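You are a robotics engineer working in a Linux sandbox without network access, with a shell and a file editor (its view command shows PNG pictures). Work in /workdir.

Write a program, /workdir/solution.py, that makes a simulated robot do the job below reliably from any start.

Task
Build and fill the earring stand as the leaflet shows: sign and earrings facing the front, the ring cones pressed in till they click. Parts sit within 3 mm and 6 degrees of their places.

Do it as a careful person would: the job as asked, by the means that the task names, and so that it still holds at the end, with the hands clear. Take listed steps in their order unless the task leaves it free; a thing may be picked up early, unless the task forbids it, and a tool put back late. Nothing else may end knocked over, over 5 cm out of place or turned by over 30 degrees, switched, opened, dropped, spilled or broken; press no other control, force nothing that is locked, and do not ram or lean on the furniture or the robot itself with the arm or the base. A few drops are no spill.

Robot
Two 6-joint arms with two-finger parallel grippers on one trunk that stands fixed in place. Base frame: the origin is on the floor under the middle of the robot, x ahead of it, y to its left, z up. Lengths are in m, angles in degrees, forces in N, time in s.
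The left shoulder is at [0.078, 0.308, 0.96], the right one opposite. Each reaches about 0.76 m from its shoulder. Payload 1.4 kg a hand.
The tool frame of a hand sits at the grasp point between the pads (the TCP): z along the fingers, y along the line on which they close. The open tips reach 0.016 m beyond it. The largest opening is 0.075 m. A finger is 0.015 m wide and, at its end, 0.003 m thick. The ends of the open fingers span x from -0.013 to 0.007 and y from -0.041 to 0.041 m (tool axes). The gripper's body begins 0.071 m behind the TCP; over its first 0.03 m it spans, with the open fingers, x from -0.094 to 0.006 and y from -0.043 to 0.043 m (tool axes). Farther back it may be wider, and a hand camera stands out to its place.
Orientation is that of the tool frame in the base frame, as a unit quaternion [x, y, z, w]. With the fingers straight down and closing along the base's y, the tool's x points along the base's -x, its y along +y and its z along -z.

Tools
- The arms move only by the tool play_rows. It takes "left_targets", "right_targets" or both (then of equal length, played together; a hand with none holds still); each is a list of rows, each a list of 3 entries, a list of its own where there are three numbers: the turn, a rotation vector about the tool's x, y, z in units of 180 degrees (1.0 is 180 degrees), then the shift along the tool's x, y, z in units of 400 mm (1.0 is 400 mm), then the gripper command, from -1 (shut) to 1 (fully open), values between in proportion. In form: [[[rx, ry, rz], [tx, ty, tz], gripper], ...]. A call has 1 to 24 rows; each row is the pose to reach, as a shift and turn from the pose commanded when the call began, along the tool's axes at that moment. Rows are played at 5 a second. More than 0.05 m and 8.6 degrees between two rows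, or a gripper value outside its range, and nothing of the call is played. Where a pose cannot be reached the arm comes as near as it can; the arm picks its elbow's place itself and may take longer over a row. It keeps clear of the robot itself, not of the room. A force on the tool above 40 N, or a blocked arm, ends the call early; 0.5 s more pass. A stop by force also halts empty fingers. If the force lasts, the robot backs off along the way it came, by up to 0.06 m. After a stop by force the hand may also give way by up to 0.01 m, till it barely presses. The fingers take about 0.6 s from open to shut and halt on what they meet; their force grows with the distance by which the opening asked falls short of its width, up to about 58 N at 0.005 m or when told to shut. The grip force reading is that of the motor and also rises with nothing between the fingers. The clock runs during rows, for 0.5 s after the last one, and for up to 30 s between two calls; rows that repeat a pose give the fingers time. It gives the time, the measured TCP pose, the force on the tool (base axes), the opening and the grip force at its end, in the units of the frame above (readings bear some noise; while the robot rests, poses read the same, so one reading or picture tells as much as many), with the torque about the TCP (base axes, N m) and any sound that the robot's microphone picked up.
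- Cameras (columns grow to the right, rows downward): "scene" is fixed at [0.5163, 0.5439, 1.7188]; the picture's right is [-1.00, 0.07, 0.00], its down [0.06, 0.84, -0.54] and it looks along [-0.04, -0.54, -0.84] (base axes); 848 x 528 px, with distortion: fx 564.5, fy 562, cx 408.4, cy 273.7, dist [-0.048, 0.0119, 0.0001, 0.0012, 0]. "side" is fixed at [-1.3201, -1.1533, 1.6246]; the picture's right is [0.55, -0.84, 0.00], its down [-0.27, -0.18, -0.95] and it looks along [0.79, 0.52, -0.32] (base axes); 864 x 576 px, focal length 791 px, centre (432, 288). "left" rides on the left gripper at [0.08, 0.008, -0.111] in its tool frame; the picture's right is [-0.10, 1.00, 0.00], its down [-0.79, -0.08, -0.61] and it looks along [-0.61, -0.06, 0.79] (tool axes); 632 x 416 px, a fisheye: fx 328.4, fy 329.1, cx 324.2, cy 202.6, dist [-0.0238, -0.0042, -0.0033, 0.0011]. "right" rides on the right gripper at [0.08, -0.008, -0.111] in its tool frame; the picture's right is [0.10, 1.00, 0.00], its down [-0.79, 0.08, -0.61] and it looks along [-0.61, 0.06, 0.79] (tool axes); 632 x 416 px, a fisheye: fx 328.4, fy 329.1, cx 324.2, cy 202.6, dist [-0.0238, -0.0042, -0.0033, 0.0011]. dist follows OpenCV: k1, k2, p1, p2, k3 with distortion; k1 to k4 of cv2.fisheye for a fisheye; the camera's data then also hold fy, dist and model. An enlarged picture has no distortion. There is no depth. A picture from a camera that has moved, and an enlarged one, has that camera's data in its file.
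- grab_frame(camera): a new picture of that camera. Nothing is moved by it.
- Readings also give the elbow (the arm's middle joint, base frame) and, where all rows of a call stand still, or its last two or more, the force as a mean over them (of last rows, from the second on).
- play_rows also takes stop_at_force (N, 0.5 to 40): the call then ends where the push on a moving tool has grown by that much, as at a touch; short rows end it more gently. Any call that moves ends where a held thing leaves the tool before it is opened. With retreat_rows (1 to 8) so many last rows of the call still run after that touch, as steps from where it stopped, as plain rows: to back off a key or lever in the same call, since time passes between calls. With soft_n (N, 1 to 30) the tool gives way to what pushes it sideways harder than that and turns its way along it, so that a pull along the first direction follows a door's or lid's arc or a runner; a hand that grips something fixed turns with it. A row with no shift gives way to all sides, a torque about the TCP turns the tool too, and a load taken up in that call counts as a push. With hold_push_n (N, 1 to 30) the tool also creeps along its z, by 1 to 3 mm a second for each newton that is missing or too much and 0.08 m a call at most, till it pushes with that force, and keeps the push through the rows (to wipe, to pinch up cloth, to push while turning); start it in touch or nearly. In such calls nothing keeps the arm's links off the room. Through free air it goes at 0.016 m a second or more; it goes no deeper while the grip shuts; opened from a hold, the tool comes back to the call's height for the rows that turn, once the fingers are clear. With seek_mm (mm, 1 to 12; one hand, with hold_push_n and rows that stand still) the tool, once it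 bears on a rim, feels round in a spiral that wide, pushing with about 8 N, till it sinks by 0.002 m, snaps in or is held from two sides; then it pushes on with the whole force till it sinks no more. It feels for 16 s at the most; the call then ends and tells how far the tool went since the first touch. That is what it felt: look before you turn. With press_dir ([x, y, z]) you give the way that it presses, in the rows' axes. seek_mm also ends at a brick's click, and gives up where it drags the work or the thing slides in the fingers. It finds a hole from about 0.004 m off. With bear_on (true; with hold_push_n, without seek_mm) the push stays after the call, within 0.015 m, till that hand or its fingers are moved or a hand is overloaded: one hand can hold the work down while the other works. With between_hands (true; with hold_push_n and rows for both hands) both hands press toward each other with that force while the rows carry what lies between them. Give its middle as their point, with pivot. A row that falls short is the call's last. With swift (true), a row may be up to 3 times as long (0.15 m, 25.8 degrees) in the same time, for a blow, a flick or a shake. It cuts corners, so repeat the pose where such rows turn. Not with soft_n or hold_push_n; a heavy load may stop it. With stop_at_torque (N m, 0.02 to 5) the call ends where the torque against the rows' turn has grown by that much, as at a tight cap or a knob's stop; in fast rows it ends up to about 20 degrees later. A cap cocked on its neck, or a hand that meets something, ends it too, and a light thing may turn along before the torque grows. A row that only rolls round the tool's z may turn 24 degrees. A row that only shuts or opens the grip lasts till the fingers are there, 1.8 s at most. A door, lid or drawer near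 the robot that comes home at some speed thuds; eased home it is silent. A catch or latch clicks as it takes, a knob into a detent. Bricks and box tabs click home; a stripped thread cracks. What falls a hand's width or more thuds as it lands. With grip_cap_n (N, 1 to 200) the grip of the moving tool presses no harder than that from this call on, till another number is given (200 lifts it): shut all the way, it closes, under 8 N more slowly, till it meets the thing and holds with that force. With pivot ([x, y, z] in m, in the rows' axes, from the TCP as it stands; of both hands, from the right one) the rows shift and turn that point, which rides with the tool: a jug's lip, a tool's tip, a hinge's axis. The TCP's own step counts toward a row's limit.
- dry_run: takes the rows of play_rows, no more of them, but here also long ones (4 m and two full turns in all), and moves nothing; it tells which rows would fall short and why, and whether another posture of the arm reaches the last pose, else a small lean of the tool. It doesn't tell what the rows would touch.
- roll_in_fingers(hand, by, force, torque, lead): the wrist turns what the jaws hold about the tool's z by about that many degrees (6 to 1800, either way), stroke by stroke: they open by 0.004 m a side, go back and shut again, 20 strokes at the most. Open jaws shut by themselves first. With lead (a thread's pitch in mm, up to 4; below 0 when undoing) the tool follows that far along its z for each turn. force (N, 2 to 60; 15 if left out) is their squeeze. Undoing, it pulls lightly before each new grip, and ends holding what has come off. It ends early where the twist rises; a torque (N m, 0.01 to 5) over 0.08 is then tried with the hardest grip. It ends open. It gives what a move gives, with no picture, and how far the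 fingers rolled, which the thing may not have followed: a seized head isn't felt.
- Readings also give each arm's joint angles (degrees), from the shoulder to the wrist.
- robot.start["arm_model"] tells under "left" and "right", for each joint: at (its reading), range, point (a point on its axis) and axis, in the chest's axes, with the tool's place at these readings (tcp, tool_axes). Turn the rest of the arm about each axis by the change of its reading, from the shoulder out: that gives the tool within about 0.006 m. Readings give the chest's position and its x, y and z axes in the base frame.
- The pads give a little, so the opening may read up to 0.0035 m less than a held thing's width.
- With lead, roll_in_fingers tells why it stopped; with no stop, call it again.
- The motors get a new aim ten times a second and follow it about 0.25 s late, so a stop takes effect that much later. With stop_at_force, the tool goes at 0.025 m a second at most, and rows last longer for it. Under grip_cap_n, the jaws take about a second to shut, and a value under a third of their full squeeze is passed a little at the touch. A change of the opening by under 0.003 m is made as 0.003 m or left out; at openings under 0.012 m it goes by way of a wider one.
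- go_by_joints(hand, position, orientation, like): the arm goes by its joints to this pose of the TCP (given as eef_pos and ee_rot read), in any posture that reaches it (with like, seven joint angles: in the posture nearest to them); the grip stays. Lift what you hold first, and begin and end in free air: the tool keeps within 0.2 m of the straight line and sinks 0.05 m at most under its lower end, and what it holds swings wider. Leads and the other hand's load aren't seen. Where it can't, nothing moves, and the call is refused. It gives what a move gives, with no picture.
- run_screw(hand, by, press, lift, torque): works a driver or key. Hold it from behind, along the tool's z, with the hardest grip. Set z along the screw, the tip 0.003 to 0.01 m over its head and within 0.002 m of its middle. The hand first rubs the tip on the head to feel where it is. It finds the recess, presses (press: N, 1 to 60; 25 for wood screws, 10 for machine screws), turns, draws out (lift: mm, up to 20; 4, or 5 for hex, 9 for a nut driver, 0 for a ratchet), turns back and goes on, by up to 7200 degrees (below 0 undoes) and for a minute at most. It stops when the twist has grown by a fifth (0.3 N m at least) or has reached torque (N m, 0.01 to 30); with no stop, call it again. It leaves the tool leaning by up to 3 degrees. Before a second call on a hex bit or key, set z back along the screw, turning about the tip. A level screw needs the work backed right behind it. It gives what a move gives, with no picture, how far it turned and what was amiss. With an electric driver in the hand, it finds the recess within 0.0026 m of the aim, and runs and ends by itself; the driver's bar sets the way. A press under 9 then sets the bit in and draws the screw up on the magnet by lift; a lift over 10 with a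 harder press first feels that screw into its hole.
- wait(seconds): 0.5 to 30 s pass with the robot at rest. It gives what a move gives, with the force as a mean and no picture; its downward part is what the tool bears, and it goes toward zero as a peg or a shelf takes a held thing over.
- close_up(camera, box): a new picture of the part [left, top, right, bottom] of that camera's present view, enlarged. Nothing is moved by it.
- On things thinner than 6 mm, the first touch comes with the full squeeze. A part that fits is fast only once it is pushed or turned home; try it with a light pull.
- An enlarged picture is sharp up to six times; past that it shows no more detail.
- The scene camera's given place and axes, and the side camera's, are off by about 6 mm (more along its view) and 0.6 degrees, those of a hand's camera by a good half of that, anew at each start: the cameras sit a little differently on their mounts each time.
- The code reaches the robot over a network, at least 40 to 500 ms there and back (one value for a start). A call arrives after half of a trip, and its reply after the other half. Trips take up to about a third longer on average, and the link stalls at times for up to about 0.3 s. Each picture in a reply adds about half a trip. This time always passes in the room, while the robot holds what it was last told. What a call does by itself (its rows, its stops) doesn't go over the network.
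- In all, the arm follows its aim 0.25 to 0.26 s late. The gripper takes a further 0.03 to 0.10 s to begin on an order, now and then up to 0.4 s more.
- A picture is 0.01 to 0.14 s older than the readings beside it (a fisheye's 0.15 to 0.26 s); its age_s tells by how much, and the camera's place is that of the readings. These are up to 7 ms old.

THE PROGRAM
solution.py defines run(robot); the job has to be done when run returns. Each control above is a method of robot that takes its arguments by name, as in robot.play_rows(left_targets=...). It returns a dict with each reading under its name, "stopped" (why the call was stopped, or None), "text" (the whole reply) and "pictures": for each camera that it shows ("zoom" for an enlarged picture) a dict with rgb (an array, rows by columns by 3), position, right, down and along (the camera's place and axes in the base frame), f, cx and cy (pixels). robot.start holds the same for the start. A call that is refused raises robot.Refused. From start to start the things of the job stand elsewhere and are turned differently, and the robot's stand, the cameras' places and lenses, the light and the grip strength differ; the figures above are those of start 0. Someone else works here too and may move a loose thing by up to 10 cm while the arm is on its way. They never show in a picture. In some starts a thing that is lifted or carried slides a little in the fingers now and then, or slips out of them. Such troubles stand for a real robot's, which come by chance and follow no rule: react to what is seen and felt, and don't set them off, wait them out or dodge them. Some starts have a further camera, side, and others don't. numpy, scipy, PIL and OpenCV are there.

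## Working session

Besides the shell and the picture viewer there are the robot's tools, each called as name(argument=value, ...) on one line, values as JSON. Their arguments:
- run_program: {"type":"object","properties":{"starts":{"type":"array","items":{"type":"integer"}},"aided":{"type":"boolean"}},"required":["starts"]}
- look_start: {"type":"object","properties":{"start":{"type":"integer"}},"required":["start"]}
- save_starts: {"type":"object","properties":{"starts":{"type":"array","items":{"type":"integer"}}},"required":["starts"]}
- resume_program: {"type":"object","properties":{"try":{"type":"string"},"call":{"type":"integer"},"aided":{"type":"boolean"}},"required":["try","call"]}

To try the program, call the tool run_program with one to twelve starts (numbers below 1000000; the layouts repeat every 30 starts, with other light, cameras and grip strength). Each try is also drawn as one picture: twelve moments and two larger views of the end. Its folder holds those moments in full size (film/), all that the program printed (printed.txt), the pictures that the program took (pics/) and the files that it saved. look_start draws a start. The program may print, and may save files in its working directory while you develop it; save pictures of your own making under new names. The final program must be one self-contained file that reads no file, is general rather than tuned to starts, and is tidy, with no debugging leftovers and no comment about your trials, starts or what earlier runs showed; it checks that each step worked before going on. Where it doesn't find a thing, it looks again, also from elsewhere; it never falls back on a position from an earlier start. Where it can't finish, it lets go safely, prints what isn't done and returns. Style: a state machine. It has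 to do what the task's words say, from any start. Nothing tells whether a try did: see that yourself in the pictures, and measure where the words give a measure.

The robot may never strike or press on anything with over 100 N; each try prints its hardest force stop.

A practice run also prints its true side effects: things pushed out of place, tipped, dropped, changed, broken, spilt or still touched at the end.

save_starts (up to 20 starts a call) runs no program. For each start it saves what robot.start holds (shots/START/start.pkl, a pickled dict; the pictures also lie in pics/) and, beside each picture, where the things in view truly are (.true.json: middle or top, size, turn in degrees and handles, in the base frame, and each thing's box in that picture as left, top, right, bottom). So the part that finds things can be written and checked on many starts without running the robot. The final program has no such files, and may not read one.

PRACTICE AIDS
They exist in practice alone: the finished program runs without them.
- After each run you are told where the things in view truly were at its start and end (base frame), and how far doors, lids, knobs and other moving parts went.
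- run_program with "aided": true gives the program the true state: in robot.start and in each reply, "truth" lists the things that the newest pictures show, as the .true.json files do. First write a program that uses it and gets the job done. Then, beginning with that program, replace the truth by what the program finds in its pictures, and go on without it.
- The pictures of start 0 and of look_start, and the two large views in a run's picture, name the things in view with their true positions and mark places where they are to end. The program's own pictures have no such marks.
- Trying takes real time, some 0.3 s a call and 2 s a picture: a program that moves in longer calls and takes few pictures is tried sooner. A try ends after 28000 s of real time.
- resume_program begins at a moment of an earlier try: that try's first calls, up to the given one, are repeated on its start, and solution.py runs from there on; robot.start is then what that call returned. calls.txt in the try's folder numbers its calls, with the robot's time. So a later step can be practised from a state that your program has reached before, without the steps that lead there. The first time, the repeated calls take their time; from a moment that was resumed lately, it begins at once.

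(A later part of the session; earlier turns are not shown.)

```bash
cd /workdir; cat > summ.py <<'E'
import pickle,json,glob,numpy as np
from PIL import Image
for s in range(30):
    d=pickle.load(open(f'shots/{s}/start.pkl','rb'))
    th={}
    for f in glob.glob(f'shots/{s}/pics/*.true.json'):
        for t in json.load(open(f))['things']:
            th[(t['name'],tuple(t['centre']))]=t
    print('==',s,list(d['pictures']),'scene',d['pictures']['scene']['position'],d['pictures']['scene']['f'],d['pictures']['scene']['rgb'].shape,'L',d['left_eef_pos'],'R',d['right_eef_pos'],'chest',d['chest position'], d['pictures']['left']['f'],d['pictures']['left']['rgb'].shape,d['pictures']['left'].get('model'))
    cards=[]
    for k in sorted(th):
        t=th[k]
        if 'card' in k[0] and 'rail' not in k[0]: cards.append((k[0][0],t['centre'],t['yaw']))
        else: print('   ',k[0],t['centre'],t['size'],t['yaw'],t['tilt'])
    print('   ',' '.join(f"{c[0]}{c[1][0]:.3f},{c[1][1]:.3f}/{c[2]:.0f}" for c in cards))
ims=[Image.open(f'shots/{s}/pics/000_scene.png').resize((636,396)) for s in range(30)]
for k in range(0,30,9):
    M=Image.new('RGB',(636*3,396*3))
    for i,im in enumerate(ims[k:k+9]): M.paste(im,(636*(i%3),396*(i//3)))
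    M.save(f'/tmp/m{k}.png')
E
python3 summ.py
```

```text
== 0 ['scene', 'right', 'left', 'side'] scene [0.5163 0.5439 1.7188] 564.5 (528, 848, 3) L [0.2877, 0.4235, 0.9715] R [0.2281, -0.4965, 1.0273] chest [0.0001, -0.0001, 0.96] 328.4 (416, 632, 3) fisheye
    earring sign [0.525, 0.305, 0.777] [0.23, 0.005, 0.042] 0.0 0
    ring cone [0.505, 0.25, 0.787] [0.026, 0.026, 0.061] -90.0 0
    slotted card rail [0.37, 0.215, 0.763] [0.226, 0.016, 0.022] -90.0 0
    slotted card rail [0.375, -0.05, 0.763] [0.226, 0.016, 0.022] -90.0 0
    slotted card rail [0.385, -0.315, 0.763] [0.226, 0.016, 0.022] -90.0 0
    stepped cheek [0.538, 0.14, 0.843] [0.006, 0.14, 0.179] -90.0 0
    stepped cheek [0.538, 0.195, 0.843] [0.006, 0.14, 0.179] -90.0 0
    b0.472,-0.317/-90 b0.527,-0.317/-90 b0.582,-0.317/-90 g0.472,-0.245/-90 g0.527,-0.245/-90 g0.582,-0.245/-90 r0.472,-0.389/-90 r0.527,-0.389/-90 r0.582,-0.389/-90
== 1 ['scene', 'right', 'left', 'side'] scene [ 0.9457 -0.3499  1.6827] 629.6 (528, 848, 3) L [0.318, 0.1006, 0.9739] R [0.2474, -0.4806, 0.9713] chest [-0.0001, 0.0002, 0.9599] 328.4 (416, 632, 3) fisheye
    earring sign [0.525, 0.355, 0.777] [0.23, 0.005, 0.042] 0.0 0
    ring cone [0.505, 0.3, 0.787] [0.026, 0.026, 0.061] -90.0 0
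    slotted card rail [0.328, 0.007, 0.763] [0.226, 0.016, 0.022] -90.0 0
    slotted card rail [0.375, 0.0, 0.763] [0.226, 0.016, 0.022] -90.0 0
    slotted card rail [0.385, -0.265, 0.763] [0.226, 0.016, 0.022] -90.0 0
    stepped cheek [0.538, 0.19, 0.843] [0.006, 0.14, 0.179] -90.0 0
    stepped cheek [0.538, 0.245, 0.843] [0.006, 0.14, 0.179] -90.0 0
    b0.472,-0.267/-90 b0.527,-0.267/-90 b0.582,-0.267/-90 g0.472,-0.195/-90 g0.527,-0.195/-90 g0.582,-0.195/-90 r0.472,-0.339/-90 r0.527,-0.339/-90 r0.582,-0.339/-90
== 2 ['scene', 'right', 'left', 'side'] scene [0.4273 0.7241 1.5587] 511.2 (528, 848, 3) L [0.2896, 0.1668, 1.0257] R [0.2772, -0.4374, 0.9944] chest [-0.0002, 0.0001, 0.96] 328.4 (416, 632, 3) fisheye
    earring sign [0.525, 0.455, 0.777] [0.23, 0.005, 0.042] 0.0 0
    ring cone [0.505, 0.4, 0.787] [0.026, 0.026, 0.061] -90.0 0
    slotted card rail [0.348, 0.118, 0.763] [0.226, 0.016, 0.022] 105.0 0
    slotted card rail [0.37, 0.365, 0.763] [0.226, 0.016, 0.022] -90.0 0
    slotted card rail [0.381, -0.235, 0.763] [0.226, 0.016, 0.022] -102.0 0
    stepped cheek [0.538, 0.29, 0.843] [0.006, 0.14, 0.179] -90.0 0
    stepped cheek [0.538, 0.345, 0.843] [0.006, 0.14, 0.179] -90.0 0
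    b0.472,-0.167/-90 b0.527,-0.167/-90 b0.582,-0.167/-90 g0.472,-0.095/-90 g0.527,-0.095/-90 g0.582,-0.095/-90 r0.472,-0.239/-90 r0.527,-0.239/-90 r0.582,-0.239/-90
== 3 ['scene', 'right', 'left', 'side'] scene [0.3689 0.6893 1.5418] 509.5 (528, 848, 3) L [0.3028, 0.1384, 0.9739] R [0.2649, -0.4634, 0.9751] chest [0.0001, 0.0001, 0.96] 328.4 (416, 632, 3) fisheye
    earring sign [0.525, 0.405, 0.777] [0.23, 0.005, 0.042] 0.0 0
    ring cone [0.505, 0.35, 0.787] [0.026, 0.026, 0.061] -90.0 0
    slotted card rail [0.37, 0.315, 0.763] [0.226, 0.016, 0.022] -90.0 0
    slotted card rail [0.375, 0.05, 0.763] [0.226, 0.016, 0.022] -90.0 0
    slotted card rail [0.407, -0.276, 0.763] [0.226, 0.016, 0.022] 107.0 0
    stepped cheek [0.538, 0.24, 0.843] [0.006, 0.14, 0.179] -90.0 0
    stepped cheek [0.538, 0.295, 0.843] [0.006, 0.14, 0.179] -90.0 0
    b0.472,-0.217/-90 b0.527,-0.217/-90 b0.582,-0.217/-90 g0.472,-0.145/-90 g0.527,-0.145/-90 g0.582,-0.145/-90 r0.472,-0.289/-90 r0.527,-0.289/-90 r0.582,-0.289/-90
== 4 ['scene', 'right', 'left', 'side'] scene [1.1112 0.0112 1.4443] 693.8 (528, 848, 3) L [0.2709, 0.0382, 0.9745] R [0.2219, -0.5044, 1.0173] chest [0.0001, 0.0001, 0.9601] 328.4 (416, 632, 3) fisheye
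    earring sign [0.425, 0.305, 0.777] [0.23, 0.005, 0.042] 0.0 0
    ring cone [0.405, 0.25, 0.787] [0.026, 0.026, 0.061] -90.0 0
    slotted card rail [0.225, 0.243, 0.763] [0.226, 0.016, 0.022] 74.0 0
    slotted card rail [0.275, -0.05, 0.763] [0.226, 0.016, 0.022] -90.0 0
    slotted card rail [0.279, -0.337, 0.763] [0.226, 0.016, 0.022] 85.0 0
    stepped cheek [0.438, 0.14, 0.843] [0.006, 0.14, 0.179] -90.0 0
    stepped cheek [0.438, 0.195, 0.843] [0.006, 0.14, 0.179] -90.0 0
    b0.372,-0.317/-90 b0.427,-0.317/-90 b0.482,-0.317/-90 g0.372,-0.245/-90 g0.427,-0.245/-90 g0.482,-0.245/-90 r0.372,-0.389/-90 r0.427,-0.389/-90 r0.482,-0.389/-90
== 5 ['scene', 'right', 'left', 'side'] scene [ 1.0918 -0.4068  1.4996] 650.9 (528, 848, 3) L [0.2977, 0.4016, 0.9713] R [0.2109, -0.5144, 0.973] chest [-0.0, -0.0, 0.9601] 328.4 (416, 632, 3) fisheye
    earring sign [0.525, 0.255, 0.777] [0.23, 0.005, 0.042] 0.0 0
    ring cone [0.505, 0.2, 0.787] [0.026, 0.026, 0.061] -90.0 0
    slotted card rail [0.37, 0.165, 0.763] [0.226, 0.016, 0.022] -90.0 0
    slotted card rail [0.375, -0.1, 0.763] [0.226, 0.016, 0.022] -90.0 0
    slotted card rail [0.385, -0.365, 0.763] [0.226, 0.016, 0.022] -90.0 0
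    stepped cheek [0.538, 0.09, 0.843] [0.006, 0.14, 0.179] -90.0 0
    stepped cheek [0.538, 0.145, 0.843] [0.006, 0.14, 0.179] -90.0 0
    b0.472,-0.367/-90 b0.527,-0.367/-90 b0.582,-0.367/-90 g0.472,-0.295/-90 g0.527,-0.295/-90 g0.582,-0.295/-90 r0.472,-0.439/-90 r0.527,-0.439/-90 r0.582,-0.439/-90
== 6 ['scene', 'right', 'left', 'side'] scene [ 0.3793 -0.782   1.9738] 693.8 (528, 848, 3) L [0.327, 0.2226, 0.9733] R [0.279, -0.442, 0.9717] chest [0.0001, 0.0, 0.9601] 328.4 (416, 632, 3) fisheye
    earring sign [0.525, 0.455, 0.777] [0.23, 0.005, 0.042] 0.0 0
    ring cone [0.505, 0.4, 0.787] [0.026, 0.026, 0.061] -90.0 0
    slotted card rail [0.328, 0.362, 0.763] [0.226, 0.016, 0.022] 84.0 0
    slotted card rail [0.375, 0.1, 0.763] [0.226, 0.016, 0.022] -90.0 0
    slotted card rail [0.398, -0.217, 0.763] [0.226, 0.016, 0.022] 69.0 0
    stepped cheek [0.538, 0.29, 0.843] [0.006, 0.14, 0.179] -90.0 0
    stepped cheek [0.538, 0.345, 0.843] [0.006, 0.14, 0.179] -90.0 0
    b0.472,-0.167/-90 b0.527,-0.167/-90 b0.582,-0.167/-90 g0.472,-0.095/-90 g0.527,-0.095/-90 g0.582,-0.095/-90 r0.472,-0.239/-90 r0.527,-0.239/-90 r0.582,-0.239/-90
== 7 ['scene', 'right', 'left', 'side'] scene [0.1144 1.1204 2.1107] 693.8 (528, 848, 3) L [0.2998, 0.4037, 1.0003] R [0.209, -0.5139, 1.0194] chest [0.0001, 0.0, 0.9599] 328.4 (416, 632, 3) fisheye
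    earring sign [0.525, 0.255, 0.777] [0.23, 0.005, 0.042] 0.0 0
    ring cone [0.505, 0.2, 0.787] [0.026, 0.026, 0.061] -90.0 0
    slotted card rail [0.375, -0.1, 0.763] [0.226, 0.016, 0.022] -90.0 0
    slotted card rail [0.414, -0.424, 0.763] [0.226, 0.016, 0.022] 78.0 0
    slotted card rail [0.542, 0.294, 0.763] [0.226, 0.016, 0.022] 1.0 0
    stepped cheek [0.538, 0.09, 0.843] [0.006, 0.14, 0.179] -90.0 0
    stepped cheek [0.538, 0.145, 0.843] [0.006, 0.14, 0.179] -90.0 0
    b0.472,-0.367/-90 b0.527,-0.367/-90 b0.582,-0.367/-90 g0.472,-0.295/-90 g0.527,-0.295/-90 g0.582,-0.295/-90 r0.472,-0.439/-90 r0.527,-0.439/-90 r0.582,-0.439/-90
== 8 ['scene', 'right', 'left', 'side'] scene [1.1869 0.6021 1.7179] 693.8 (528, 848, 3) L [0.3153, 0.1119, 0.9742] R [0.2469, -0.4797, 0.9722] chest [0.0001, -0.0, 0.9599] 328.4 (416, 632, 3) fisheye
    earring sign [0.525, 0.355, 0.777] [0.23, 0.005, 0.042] 0.0 0
    ring cone [0.505, 0.3, 0.787] [0.026, 0.026, 0.061] -90.0 0
    slotted card rail [0.37, 0.265, 0.763] [0.226, 0.016, 0.022] -90.0 0
    slotted card rail [0.375, 0.0, 0.763] [0.226, 0.016, 0.022] -90.0 0
    slotted card rail [0.397, -0.282, 0.763] [0.226, 0.016, 0.022] -79.0 0
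    stepped cheek [0.538, 0.19, 0.843] [0.006, 0.14, 0.179] -90.0 0
    stepped cheek [0.538, 0.245, 0.843] [0.006, 0.14, 0.179] -90.0 0
    b0.472,-0.267/-90 b0.527,-0.267/-90 b0.582,-0.267/-90 g0.472,-0.195/-90 g0.527,-0.195/-90 g0.582,-0.195/-90 r0.472,-0.339/-90 r0.527,-0.339/-90 r0.582,-0.339/-90
== 9 ['scene', 'right', 'left', 'side'] scene [ 0.0478 -0.7635  1.5056] 527.2 (528, 848, 3) L [0.2927, 0.4136, 0.9723] R [0.3098, -0.2443, 0.9736] chest [0.0, 0.0001, 0.96] 328.4 (416, 632, 3) fisheye
    earring sign [0.425, 0.305, 0.777] [0.23, 0.005, 0.042] 0.0 0
    ring cone [0.405, 0.25, 0.787] [0.026, 0.026, 0.061] -90.0 0
    slotted card rail [0.245, 0.25, 0.763] [0.226, 0.016, 0.022] 105.0 0
    slotted card rail [0.275, -0.05, 0.763] [0.226, 0.016, 0.022] -90.0 0
    slotted card rail [0.4, -0.482, 0.751] [0.226, 0.016, 0.022] 8.0 0
    stepped cheek [0.438, 0.14, 0.843] [0.006, 0.14, 0.179] -90.0 0
    stepped cheek [0.438, 0.195, 0.843] [0.006, 0.14, 0.179] -90.0 0
    b0.372,-0.317/-90 b0.427,-0.317/-90 b0.482,-0.317/-90 g0.372,-0.245/-90 g0.427,-0.245/-90 g0.482,-0.245/-90 r0.372,-0.389/-90 r0.427,-0.389/-90 r0.482,-0.389/-90
== 10 ['scene', 'right', 'left', 'side'] scene [ 0.1251 -0.5067  1.6882] 482.6 (528, 848, 3) L [0.2914, 0.1627, 1.0148] R [0.2773, -0.4435, 0.9713] chest [0.0, -0.0001, 0.9599] 328.4 (416, 632, 3) fisheye
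    earring sign [0.525, 0.455, 0.777] [0.23, 0.005, 0.042] 0.0 0
    ring cone [0.505, 0.4, 0.787] [0.026, 0.026, 0.061] -90.0 0
    slotted card rail [0.294, 0.352, 0.748] [0.226, 0.016, 0.022] -90.0 90
    slotted card rail [0.352, 0.066, 0.763] [0.226, 0.016, 0.022] -90.0 0
    slotted card rail [0.385, -0.165, 0.763] [0.226, 0.016, 0.022] -90.0 0
    stepped cheek [0.538, 0.29, 0.843] [0.006, 0.14, 0.179] -90.0 0
    stepped cheek [0.538, 0.345, 0.843] [0.006, 0.14, 0.179] -90.0 0
    b0.472,-0.167/-90 b0.527,-0.167/-90 b0.582,-0.167/-90 g0.472,-0.095/-90 g0.527,-0.095/-90 g0.582,-0.095/-90 r0.472,-0.239/-90 r0.527,-0.239/-90 r0.582,-0.239/-90
== 11 ['scene', 'right', 'left', 'side'] scene [0.6669 0.6675 1.5461] 555.7 (528, 848, 3) L [0.2753, 0.4453, 0.9703] R [0.2476, -0.4817, 0.9715] chest [-0.0, 0.0001, 0.9599] 328.4 (416, 632, 3) fisheye
    earring sign [0.525, 0.355, 0.777] [0.23, 0.005, 0.042] 0.0 0
    ring cone [0.505, 0.3, 0.787] [0.026, 0.026, 0.061] -90.0 0
    slotted card rail [0.34, 0.315, 0.763] [0.226, 0.016, 0.022] -114.0 0
    slotted card rail [0.375, 0.0, 0.763] [0.226, 0.016, 0.022] -90.0 0
    slotted card rail [0.385, -0.265, 0.763] [0.226, 0.016, 0.022] -90.0 0
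    stepped cheek [0.538, 0.19, 0.843] [0.006, 0.14, 0.179] -90.0 0
    stepped cheek [0.538, 0.245, 0.843] [0.006, 0.14, 0.179] -90.0 0
    b0.472,-0.267/-90 b0.527,-0.267/-90 b0.582,-0.267/-90 g0.472,-0.195/-90 g0.527,-0.195/-90 g0.582,-0.195/-90 r0.472,-0.339/-90 r0.527,-0.339/-90 r0.582,-0.339/-90
== 12 ['scene', 'right', 'left', 'side'] scene [ 0.218  -0.5887  1.6542] 638.3 (528, 848, 3) L [0.2752, 0.4449, 1.0196] R [0.2466, -0.4799, 0.9712] chest [0.0, 0.0002, 0.9601] 328.4 (416, 632, 3) fisheye
    earring sign [0.525, 0.355, 0.777] [0.23, 0.005, 0.042] 0.0 0
    ring cone [0.505, 0.3, 0.787] [0.026, 0.026, 0.061] -90.0 0
    slotted card rail [0.369, 0.24, 0.763] [0.226, 0.016, 0.022] -134.0 0
    slotted card rail [0.375, 0.0, 0.763] [0.226, 0.016, 0.022] -90.0 0
    slotted card rail [0.385, -0.265, 0.763] [0.226, 0.016, 0.022] -90.0 0
    stepped cheek [0.538, 0.19, 0.843] [0.006, 0.14, 0.179] -90.0 0
    stepped cheek [0.538, 0.245, 0.843] [0.006, 0.14, 0.179] -90.0 0
    b0.472,-0.267/-90 b0.527,-0.267/-90 b0.582,-0.267/-90 g0.472,-0.195/-90 g0.527,-0.195/-90 g0.582,-0.195/-90 r0.472,-0.339/-90 r0.527,-0.339/-90 r0.582,-0.339/-90
== 13 ['scene', 'right', 'left', 'side'] scene [ 0.2765 -0.5748  1.6775] 623.3 (528, 848, 3) L [0.307, 0.1288, 0.9736] R [0.2634, -0.4608, 0.971] chest [-0.0001, -0.0001, 0.96] 328.4 (416, 632, 3) fisheye
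    earring sign [0.525, 0.405, 0.777] [0.23, 0.005, 0.042] 0.0 0
    ring cone [0.505, 0.35, 0.787] [0.026, 0.026, 0.061] -90.0 0
    slotted card rail [0.35, 0.318, 0.763] [0.226, 0.016, 0.022] 110.0 0
    slotted card rail [0.375, 0.05, 0.763] [0.226, 0.016, 0.022] -90.0 0
    slotted card rail [0.385, -0.215, 0.763] [0.226, 0.016, 0.022] -90.0 0
    stepped cheek [0.538, 0.24, 0.843] [0.006, 0.14, 0.179] -90.0 0
    stepped cheek [0.538, 0.295, 0.843] [0.006, 0.14, 0.179] -90.0 0
    b0.472,-0.217/-90 b0.527,-0.217/-90 b0.582,-0.217/-90 g0.472,-0.145/-90 g0.527,-0.145/-90 g0.582,-0.145/-90 r0.472,-0.289/-90 r0.527,-0.289/-90 r0.582,-0.289/-90
== 14 ['scene', 'right', 'left', 'side'] scene [0.5687 0.7727 1.5392] 552.6 (528, 848, 3) L [0.3234, 0.2273, 0.9733] R [0.2783, -0.4385, 1.0103] chest [-0.0001, -0.0001, 0.9599] 328.4 (416, 632, 3) fisheye
    earring sign [0.525, 0.455, 0.777] [0.23, 0.005, 0.042] 0.0 0
    ring cone [0.505, 0.4, 0.787] [0.026, 0.026, 0.061] -90.0 0
    slotted card rail [0.332, 0.4, 0.763] [0.226, 0.016, 0.022] -95.0 0
    slotted card rail [0.359, 0.113, 0.763] [0.226, 0.016, 0.022] 104.0 0
    slotted card rail [0.379, -0.193, 0.763] [0.226, 0.016, 0.022] 85.0 0
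    stepped cheek [0.538, 0.29, 0.843] [0.006, 0.14, 0.179] -90.0 0
    stepped cheek [0.538, 0.345, 0.843] [0.006, 0.14, 0.179] -90.0 0
    b0.472,-0.167/-90 b0.527,-0.167/-90 b0.582,-0.167/-90 g0.472,-0.095/-90 g0.527,-0.095/-90 g0.582,-0.095/-90 r0.472,-0.239/-90 r0.527,-0.239/-90 r0.582,-0.239/-90
== 15 ['scene', 'right', 'left', 'side'] scene [0.7055 0.5963 1.6014] 524.2 (528, 848, 3) L [0.2604, 0.4657, 0.9721] R [0.2654, -0.4633, 1.0251] chest [-0.0001, -0.0, 0.96] 328.4 (416, 632, 3) fisheye
    earring sign [0.525, 0.405, 0.777] [0.23, 0.005, 0.042] 0.0 0
    ring cone [0.505, 0.35, 0.787] [0.026, 0.026, 0.061] -90.0 0
    slotted card rail [0.37, 0.315, 0.763] [0.226, 0.016, 0.022] -90.0 0
    slotted card rail [0.375, 0.05, 0.763] [0.226, 0.016, 0.022] -90.0 0
    slotted card rail [0.426, -0.364, 0.762] [0.226, 0.016, 0.022] 95.0 5
    stepped cheek [0.538, 0.24, 0.843] [0.006, 0.14, 0.179] -90.0 0
    stepped cheek [0.538, 0.295, 0.843] [0.006, 0.14, 0.179] -90.0 0
    b0.472,-0.217/-90 b0.527,-0.217/-90 b0.582,-0.217/-90 g0.472,-0.145/-90 g0.527,-0.145/-90 g0.582,-0.145/-90 r0.472,-0.289/-90 r0.527,-0.289/-90 r0.582,-0.289/-90
== 16 ['scene', 'right', 'left', 'side'] scene [ 0.3486 -0.8332  1.4719] 532.9 (528, 848, 3) L [0.2867, 0.4234, 0.9725] R [0.2288, -0.4966, 0.9717] chest [-0.0, -0.0001, 0.96] 328.4 (416, 632, 3) fisheye
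    earring sign [0.525, 0.305, 0.777] [0.23, 0.005, 0.042] 0.0 0
    ring cone [0.505, 0.25, 0.787] [0.026, 0.026, 0.061] -90.0 0
    slotted card rail [0.37, 0.215, 0.763] [0.226, 0.016, 0.022] -90.0 0
    slotted card rail [0.375, -0.05, 0.763] [0.226, 0.016, 0.022] -90.0 0
    slotted card rail [0.42, -0.376, 0.763] [0.226, 0.016, 0.022] -78.0 0
    stepped cheek [0.538, 0.14, 0.843] [0.006, 0.14, 0.179] -90.0 0
    stepped cheek [0.538, 0.195, 0.843] [0.006, 0.14, 0.179] -90.0 0
    b0.472,-0.317/-90 b0.527,-0.317/-90 b0.582,-0.317/-90 g0.472,-0.245/-90 g0.527,-0.245/-90 g0.582,-0.245/-90 r0.472,-0.389/-90 r0.527,-0.389/-90 r0.582,-0.389/-90
== 17 ['scene', 'right', 'left', 'side'] scene [ 0.2153 -0.5766  1.6594] 612.9 (528, 848, 3) L [0.2744, 0.4442, 0.9726] R [0.2478, -0.4823, 0.9727] chest [0.0001, 0.0002, 0.9599] 328.4 (416, 632, 3) fisheye
    earring sign [0.525, 0.355, 0.777] [0.23, 0.005, 0.042] 0.0 0
    ring cone [0.505, 0.3, 0.787] [0.026, 0.026, 0.061] -90.0 0
    slotted card rail [0.326, 0.102, 0.763] [0.226, 0.016, 0.022] -92.0 0
    slotted card rail [0.375, 0.0, 0.763] [0.226, 0.016, 0.022] -90.0 0
    slotted card rail [0.385, -0.265, 0.763] [0.226, 0.016, 0.022] -90.0 0
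    stepped cheek [0.538, 0.19, 0.843] [0.006, 0.14, 0.179] -90.0 0
    stepped cheek [0.538, 0.245, 0.843] [0.006, 0.14, 0.179] -90.0 0
    b0.472,-0.267/-90 b0.527,-0.267/-90 b0.582,-0.267/-90 g0.472,-0.195/-90 g0.527,-0.195/-90 g0.582,-0.195/-90 r0.472,-0.339/-90 r0.527,-0.339/-90 r0.582,-0.339/-90
== 18 ['scene', 'right', 'left', 'side'] scene [ 0.9942 -0.2875  1.6581] 609.1 (528, 848, 3) L [0.2912, 0.4138, 0.972] R [0.2215, -0.5066, 0.9741] chest [-0.0001, -0.0002, 0.9601] 328.4 (416, 632, 3) fisheye
    earring sign [0.475, 0.305, 0.777] [0.23, 0.005, 0.042] 0.0 0
    ring cone [0.455, 0.25, 0.787] [0.026, 0.026, 0.061] -90.0 0
    slotted card rail [0.302, -0.109, 0.763] [0.226, 0.016, 0.022] 85.0 0
    slotted card rail [0.32, 0.215, 0.763] [0.226, 0.016, 0.022] -90.0 0
    slotted card rail [0.482, -0.484, 0.748] [0.226, 0.016, 0.022] -9.0 90
    stepped cheek [0.488, 0.14, 0.843] [0.006, 0.14, 0.179] -90.0 0
    stepped cheek [0.488, 0.195, 0.843] [0.006, 0.14, 0.179] -90.0 0
    b0.422,-0.317/-90 b0.477,-0.317/-90 b0.532,-0.317/-90 g0.422,-0.245/-90 g0.477,-0.245/-90 g0.532,-0.245/-90 r0.422,-0.389/-90 r0.477,-0.389/-90 r0.532,-0.389/-90
== 19 ['scene', 'right', 'left', 'side'] scene [0.4474 0.7682 1.5359] 511.1 (528, 848, 3) L [0.2426, 0.484, 0.9729] R [0.2763, -0.4392, 0.9707] chest [0.0001, -0.0, 0.96] 328.4 (416, 632, 3) fisheye
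    earring sign [0.525, 0.455, 0.777] [0.23, 0.005, 0.042] 0.0 0
    ring cone [0.505, 0.4, 0.787] [0.026, 0.026, 0.061] -90.0 0
    slotted card rail [0.327, 0.34, 0.763] [0.226, 0.016, 0.022] -83.0 0
    slotted card rail [0.375, 0.1, 0.763] [0.226, 0.016, 0.022] -90.0 0
    slotted card rail [0.407, -0.224, 0.763] [0.226, 0.016, 0.022] -72.0 0
    stepped cheek [0.538, 0.29, 0.843] [0.006, 0.14, 0.179] -90.0 0
    stepped cheek [0.538, 0.345, 0.843] [0.006, 0.14, 0.179] -90.0 0
    b0.472,-0.167/-90 b0.527,-0.167/-90 b0.582,-0.167/-90 g0.472,-0.095/-90 g0.527,-0.095/-90 g0.582,-0.095/-90 r0.472,-0.239/-90 r0.527,-0.239/-90 r0.582,-0.239/-90
== 20 ['scene', 'right', 'left', 'side'] scene [-0.0117  0.5483  2.0159] 683.9 (528, 848, 3) L [0.2984, 0.3983, 0.9717] R [0.2078, -0.5192, 0.9963] chest [0.0, -0.0, 0.9599] 328.4 (416, 632, 3) fisheye
    earring sign [0.525, 0.255, 0.777] [0.23, 0.005, 0.042] 0.0 0
    ring cone [0.505, 0.2, 0.787] [0.026, 0.026, 0.061] -90.0 0
    slotted card rail [0.354, -0.15, 0.763] [0.226, 0.016, 0.022] -118.0 0
    slotted card rail [0.37, 0.165, 0.763] [0.226, 0.016, 0.022] -90.0 0
    slotted card rail [0.43, -0.502, 0.763] [0.226, 0.016, 0.022] 98.0 6
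    stepped cheek [0.538, 0.09, 0.843] [0.006, 0.14, 0.179] -90.0 0
    stepped cheek [0.538, 0.145, 0.843] [0.006, 0.14, 0.179] -90.0 0
    b0.472,-0.367/-90 b0.527,-0.367/-90 b0.582,-0.367/-90 g0.472,-0.295/-90 g0.527,-0.295/-90 g0.582,-0.295/-90 r0.472,-0.439/-90 r0.527,-0.439/-90 r0.582,-0.439/-90
== 21 ['scene', 'right', 'left', 'side'] scene [ 0.195  -0.5612  1.6673] 563.8 (528, 848, 3) L [0.2756, 0.444, 1.0279] R [0.2487, -0.4846, 0.973] chest [-0.0001, 0.0, 0.9601] 328.4 (416, 632, 3) fisheye
    earring sign [0.525, 0.355, 0.777] [0.23, 0.005, 0.042] 0.0 0
    ring cone [0.505, 0.3, 0.787] [0.026, 0.026, 0.061] -90.0 0
    slotted card rail [0.37, 0.265, 0.763] [0.226, 0.016, 0.022] -90.0 0
    slotted card rail [0.375, 0.0, 0.763] [0.226, 0.016, 0.022] -90.0 0
    slotted card rail [0.405, -0.426, 0.748] [0.226, 0.016, 0.022] -175.0 90
    stepped cheek [0.538, 0.19, 0.843] [0.006, 0.14, 0.179] -90.0 0
    stepped cheek [0.538, 0.245, 0.843] [0.006, 0.14, 0.179] -90.0 0
    b0.472,-0.267/-90 b0.527,-0.267/-90 b0.582,-0.267/-90 g0.472,-0.195/-90 g0.527,-0.195/-90 g0.582,-0.195/-90 r0.472,-0.339/-90 r0.527,-0.339/-90 r0.582,-0.339/-90
== 22 ['scene', 'right', 'left', 'side'] scene [0.2366 0.5092 1.701 ] 641.0 (528, 848, 3) L [0.3009, 0.4026, 0.9985] R [0.2112, -0.5146, 1.0265] chest [0.0, 0.0001, 0.9602] 328.4 (416, 632, 3) fisheye
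    earring sign [0.525, 0.255, 0.777] [0.23, 0.005, 0.042] 0.0 0
    ring cone [0.505, 0.2, 0.787] [0.026, 0.026, 0.061] -90.0 0
    slotted card rail [0.342, 0.157, 0.763] [0.226, 0.016, 0.022] 93.0 0
    slotted card rail [0.375, -0.1, 0.763] [0.226, 0.016, 0.022] -90.0 0
    slotted card rail [0.385, -0.365, 0.763] [0.226, 0.016, 0.022] -90.0 0
    stepped cheek [0.538, 0.09, 0.843] [0.006, 0.14, 0.179] -90.0 0
    stepped cheek [0.538, 0.145, 0.843] [0.006, 0.14, 0.179] -90.0 0
    b0.472,-0.367/-90 b0.527,-0.367/-90 b0.582,-0.367/-90 g0.472,-0.295/-90 g0.527,-0.295/-90 g0.582,-0.295/-90 r0.472,-0.439/-90 r0.527,-0.439/-90 r0.582,-0.439/-90
== 23 ['scene', 'right', 'left', 'side'] scene [0.3602 0.6079 1.6514] 582.5 (528, 848, 3) L [0.2819, 0.438, 1.0012] R [0.2418, -0.4863, 1.0144] chest [-0.0001, -0.0, 0.9599] 328.4 (416, 632, 3) fisheye
    earring sign [0.525, 0.355, 0.777] [0.23, 0.005, 0.042] 0.0 0
    ring cone [0.505, 0.3, 0.787] [0.026, 0.026, 0.061] -90.0 0
    slotted card rail [0.37, -0.117, 0.763] [0.226, 0.016, 0.022] -107.0 0
    slotted card rail [0.389, 0.182, 0.763] [0.226, 0.016, 0.022] 79.0 0
    slotted card rail [0.44, -0.414, 0.759] [0.226, 0.016, 0.022] -170.0 18
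    stepped cheek [0.538, 0.19, 0.843] [0.006, 0.14, 0.179] -90.0 0
    stepped cheek [0.538, 0.245, 0.843] [0.006, 0.14, 0.179] -90.0 0
    b0.472,-0.267/-90 b0.527,-0.267/-90 b0.582,-0.267/-90 g0.472,-0.195/-90 g0.527,-0.195/-90 g0.582,-0.195/-90 r0.472,-0.339/-90 r0.527,-0.339/-90 r0.582,-0.339/-90
== 24 ['scene', 'right', 'left', 'side'] scene [-0.3799 -0.9724  2.1972] 693.8 (528, 848, 3) L [0.2913, 0.413, 0.9719] R [0.354, -0.2931, 0.9734] chest [0.0, -0.0001, 0.9601] 328.4 (416, 632, 3) fisheye
    earring sign [0.425, 0.305, 0.777] [0.23, 0.005, 0.042] 0.0 0
    ring cone [0.405, 0.25, 0.787] [0.026, 0.026, 0.061] -90.0 0
    slotted card rail [0.27, 0.215, 0.763] [0.226, 0.016, 0.022] -90.0 0
    slotted card rail [0.275, -0.05, 0.763] [0.226, 0.016, 0.022] -90.0 0
    slotted card rail [0.422, -0.482, 0.751] [0.226, 0.016, 0.022] 7.0 0
    stepped cheek [0.438, 0.14, 0.843] [0.006, 0.14, 0.179] -90.0 0
    stepped cheek [0.438, 0.195, 0.843] [0.006, 0.14, 0.179] -90.0 0
    b0.372,-0.317/-90 b0.427,-0.317/-90 b0.482,-0.317/-90 g0.372,-0.245/-90 g0.427,-0.245/-90 g0.482,-0.245/-90 r0.372,-0.389/-90 r0.427,-0.389/-90 r0.482,-0.389/-90
== 25 ['scene', 'right', 'left', 'side'] scene [ 0.2589 -0.607   1.6467] 552.2 (528, 848, 3) L [0.316, 0.1117, 0.9735] R [0.247, -0.4803, 1.0031] chest [-0.0002, 0.0, 0.9599] 328.4 (416, 632, 3) fisheye
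    earring sign [0.525, 0.355, 0.777] [0.23, 0.005, 0.042] 0.0 0
    ring cone [0.505, 0.3, 0.787] [0.026, 0.026, 0.061] -90.0 0
    slotted card rail [0.37, 0.265, 0.763] [0.226, 0.016, 0.022] -90.0 0
    slotted card rail [0.375, 0.0, 0.763] [0.226, 0.016, 0.022] -90.0 0
    slotted card rail [0.477, -0.415, 0.759] [0.226, 0.016, 0.022] -13.0 15
    stepped cheek [0.538, 0.19, 0.843] [0.006, 0.14, 0.179] -90.0 0
    stepped cheek [0.538, 0.245, 0.843] [0.006, 0.14, 0.179] -90.0 0
    b0.472,-0.267/-90 b0.527,-0.267/-90 b0.582,-0.267/-90 g0.472,-0.195/-90 g0.527,-0.195/-90 g0.582,-0.195/-90 r0.472,-0.339/-90 r0.527,-0.339/-90 r0.582,-0.339/-90
== 26 ['scene', 'right', 'left', 'side'] scene [ 0.4176 -0.8153  1.4293] 611.4 (528, 848, 3) L [0.3102, 0.1216, 0.9735] R [0.2655, -0.4619, 0.9717] chest [0.0002, 0.0002, 0.9598] 328.4 (416, 632, 3) fisheye
    earring sign [0.525, 0.405, 0.777] [0.23, 0.005, 0.042] 0.0 0
    ring cone [0.505, 0.35, 0.787] [0.026, 0.026, 0.061] -90.0 0
    slotted card rail [0.369, 0.388, 0.763] [0.226, 0.016, 0.022] 92.0 0
    slotted card rail [0.375, 0.05, 0.763] [0.226, 0.016, 0.022] -90.0 0
    slotted card rail [0.385, -0.215, 0.763] [0.226, 0.016, 0.022] -90.0 0
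    stepped cheek [0.538, 0.24, 0.843] [0.006, 0.14, 0.179] -90.0 0
    stepped cheek [0.538, 0.295, 0.843] [0.006, 0.14, 0.179] -90.0 0
    b0.472,-0.217/-90 b0.527,-0.217/-90 b0.582,-0.217/-90 g0.472,-0.145/-90 g0.527,-0.145/-90 g0.582,-0.145/-90 r0.472,-0.289/-90 r0.527,-0.289/-90 r0.582,-0.289/-90
== 27 ['scene', 'right', 'left', 'side'] scene [0.9922 0.4629 1.3877] 642.1 (528, 848, 3) L [0.2896, 0.4171, 0.971] R [0.2232, -0.5021, 0.9724] chest [0.0, 0.0, 0.9601] 328.4 (416, 632, 3) fisheye
    earring sign [0.475, 0.305, 0.777] [0.23, 0.005, 0.042] 0.0 0
    ring cone [0.455, 0.25, 0.787] [0.026, 0.026, 0.061] -90.0 0
    slotted card rail [0.312, -0.066, 0.763] [0.226, 0.016, 0.022] 106.0 0
    slotted card rail [0.32, 0.215, 0.763] [0.226, 0.016, 0.022] -90.0 0
    slotted card rail [0.394, -0.464, 0.751] [0.226, 0.016, 0.022] -178.0 0
    stepped cheek [0.488, 0.14, 0.843] [0.006, 0.14, 0.179] -90.0 0
    stepped cheek [0.488, 0.195, 0.843] [0.006, 0.14, 0.179] -90.0 0
    b0.422,-0.317/-90 b0.477,-0.317/-90 b0.532,-0.317/-90 g0.422,-0.245/-90 g0.477,-0.245/-90 g0.532,-0.245/-90 r0.422,-0.389/-90 r0.477,-0.389/-90 r0.532,-0.389/-90
== 28 ['scene', 'right', 'left', 'side'] scene [0.4608 0.7374 1.4582] 568.8 (528, 848, 3) L [0.2897, 0.4159, 0.9721] R [0.2227, -0.5003, 1.0196] chest [-0.0, -0.0001, 0.9599] 328.4 (416, 632, 3) fisheye
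    earring sign [0.525, 0.305, 0.777] [0.23, 0.005, 0.042] 0.0 0
    ring cone [0.505, 0.25, 0.787] [0.026, 0.026, 0.061] -90.0 0
    slotted card rail [0.337, 0.252, 0.763] [0.226, 0.016, 0.022] 64.0 0
    slotted card rail [0.35, -0.149, 0.763] [0.226, 0.016, 0.022] 86.0 0
    slotted card rail [0.397, -0.355, 0.763] [0.226, 0.016, 0.022] 85.0 0
    stepped cheek [0.538, 0.14, 0.843] [0.006, 0.14, 0.179] -90.0 0
    stepped cheek [0.538, 0.195, 0.843] [0.006, 0.14, 0.179] -90.0 0
    b0.472,-0.317/-90 b0.527,-0.317/-90 b0.582,-0.317/-90 g0.472,-0.245/-90 g0.527,-0.245/-90 g0.582,-0.245/-90 r0.472,-0.389/-90 r0.527,-0.389/-90 r0.582,-0.389/-90
== 29 ['scene', 'right', 'left', 'side'] scene [ 0.1705 -0.7937  1.9247] 680.8 (528, 848, 3) L [0.2738, 0.4435, 1.0126] R [0.2476, -0.4805, 0.9723] chest [-0.0, -0.0001, 0.96] 328.4 (416, 632, 3) fisheye
    earring sign [0.525, 0.355, 0.777] [0.23, 0.005, 0.042] 0.0 0
    ring cone [0.505, 0.3, 0.787] [0.026, 0.026, 0.061] -90.0 0
    slotted card rail [0.37, 0.265, 0.763] [0.226, 0.016, 0.022] -90.0 0
    slotted card rail [0.375, 0.0, 0.763] [0.226, 0.016, 0.022] -90.0 0
    slotted card rail [0.433, -0.425, 0.748] [0.226, 0.016, 0.022] 4.0 90
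    stepped cheek [0.538, 0.19, 0.843] [0.006, 0.14, 0.179] -90.0 0
    stepped cheek [0.538, 0.245, 0.843] [0.006, 0.14, 0.179] -90.0 0
    b0.472,-0.267/-90 b0.527,-0.267/-90 b0.582,-0.267/-90 g0.472,-0.195/-90 g0.527,-0.195/-90 g0.582,-0.195/-90 r0.472,-0.339/-90 r0.527,-0.339/-90 r0.582,-0.339/-90
```

View /tmp/m0.png

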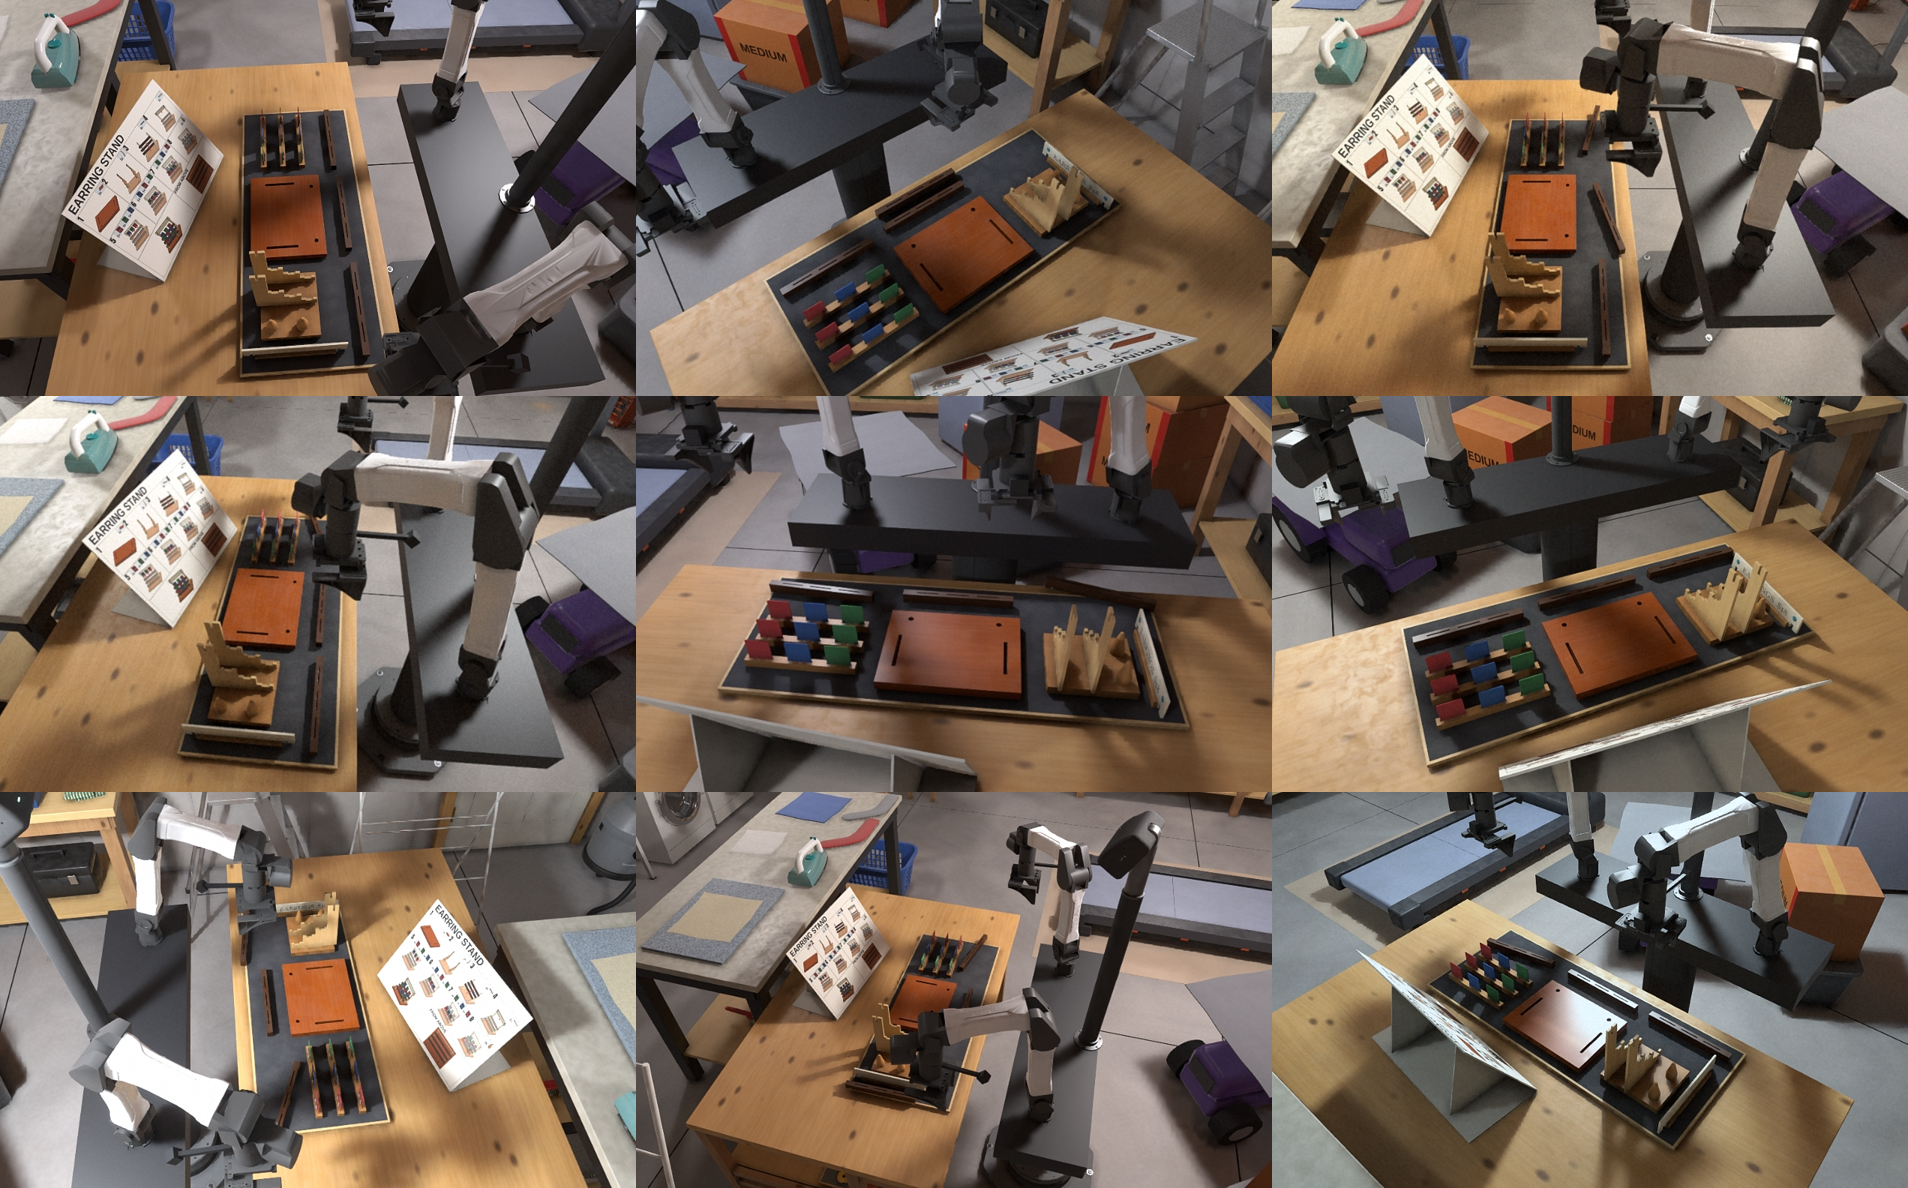

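```bash
cd /workdir; cat > solution.py <<'E'
def run(robot):
    r=robot.close_up(camera='scene',box=[70,95,310,385])
    print(r['text'])
    print({k:v for k,v in r['pictures']['zoom'].items() if k!='rgb'}, r['pictures']['zoom']['rgb'].shape)
    robot.close_up(camera='side',box=[470,205,620,330])
    robot.close_up(camera='scene',box=[315,320,455,480])
    robot.close_up(camera='scene',box=[325,130,465,240])
    robot.close_up(camera='scene',box=[320,220,480,350])
    robot.close_up(camera='side',box=[325,245,445,345])
E
```

```text
(no output)
```

run_program(starts=[0], aided=true)

```text
start 0: the program ran to its end; ended at 1 s after 6 calls; force stops 0; side effects: none; picture: runs/004_start0/film.png
truly, at the start (base frame, m): stepped cheek middle [0.538, 0.14, 0.843], turned -90.0 degrees; stepped cheek middle [0.538, 0.195, 0.843], turned -90.0 degrees; slotted card rail middle [0.37, 0.215, 0.763], turned -90.0 degrees; slotted card rail middle [0.375, -0.05, 0.763], turned -90.0 degrees; slotted card rail middle [0.385, -0.315, 0.763], turned -90.0 degrees; earring sign middle [0.525, 0.305, 0.777], turned 0.0 degrees; red earring card middle [0.472, -0.389, 0.783], turned -90.0 degrees; blue earring card middle [0.472, -0.317, 0.783], turned -90.0 degrees; green earring card middle [0.472, -0.245, 0.783], turned -90.0 degrees; green earring card middle [0.527, -0.245, 0.783], turned -90.0 degrees; red earring card middle [0.527, -0.389, 0.783], turned -90.0 degrees; blue earring card middle [0.527, -0.317, 0.783], turned -90.0 degrees; blue earring card middle [0.582, -0.317, 0.783], turned -90.0 degrees; green earring card middle [0.582, -0.245, 0.783], turned -90.0 degrees; red earring card middle [0.582, -0.389, 0.783], turned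 -90.0 degrees; ring cone middle [0.505, 0.25, 0.787], turned -90.0 degrees
truly, at the end (base frame, m): stepped cheek middle [0.538, 0.14, 0.843], turned -90.0 degrees; stepped cheek middle [0.538, 0.195, 0.843], turned -90.0 degrees; slotted card rail middle [0.37, 0.215, 0.763], turned -90.0 degrees; slotted card rail middle [0.375, -0.05, 0.763], turned -90.0 degrees; slotted card rail middle [0.385, -0.315, 0.763], turned -90.0 degrees; earring sign middle [0.525, 0.305, 0.777], turned 0.0 degrees; red earring card middle [0.472, -0.389, 0.783], turned -90.0 degrees; blue earring card middle [0.472, -0.317, 0.783], turned -90.0 degrees; green earring card middle [0.472, -0.245, 0.783], turned -90.0 degrees; green earring card middle [0.527, -0.245, 0.783], turned -90.0 degrees; red earring card middle [0.527, -0.389, 0.783], turned -90.0 degrees; blue earring card middle [0.527, -0.317, 0.783], turned -90.0 degrees; blue earring card middle [0.582, -0.317, 0.783], turned -90.0 degrees; green earring card middle [0.582, -0.245, 0.783], turned -90.0 degrees; red earring card middle [0.582, -0.389, 0.783], turned -90.0 degrees; ring cone middle [0.505, 0.25, 0.787], turned -90.0 degrees
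1.77 times; it has an f, cx and cy of its own
{'position': array([0.5163, 0.5439, 1.7188]), 'right': array([-0.9973,  0.0731,  0.    ]), 'down': array([ 0.0616,  0.8413, -0.5371]), 'along': array([-0.0392, -0.5356, -0.8435]), 'f': 999.3, 'cx': 813.9, 'cy': 324.9, 'age_s': 0.1} (527, 848, 3)
```

```bash
cd /workdir; ls -R runs/004_start0; cat runs/004_start0/calls.txt; cat runs/004_start0/pics/001*.json; ls runs/004_start0/pics/*true*
```

```text
runs/004_start0:
calls.txt
film
film.png
pics
printed.txt
solution.py

runs/004_start0/film:
00_0s.png
01_0s.png
02_0s.png
03_0s.png
04_0s.png
05_0s.png
06_1s.png
07_1s.png
08_1s.png
09_1s.png
10_1s.png
11_1s.png

runs/004_start0/pics:
000_left.json
000_left.png
000_right.json
000_right.png
000_scene.json
000_scene.png
000_side.json
000_side.png
001_zoom.json
001_zoom.png
002_zoom.json
002_zoom.png
003_zoom.json
003_zoom.png
004_zoom.json
004_zoom.png
005_zoom.json
005_zoom.png
006_zoom.json
006_zoom.png
1 0.1 s close_up
2 0.2 s close_up
3 0.3 s close_up
4 0.4 s close_up
5 0.5 s close_up
6 0.6 s close_up
{"position": [0.5163, 0.5439, 1.7188], "right": [-0.9973, 0.0731, 0.0], "down": [0.0616, 0.8413, -0.5371], "along": [-0.0392, -0.5356, -0.8435], "f": 999.3, "cx": 813.9, "cy": 324.9, "age_s": 0.1}ls: cannot access 'runs/004_start0/pics/*true*': No such file or directory
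```

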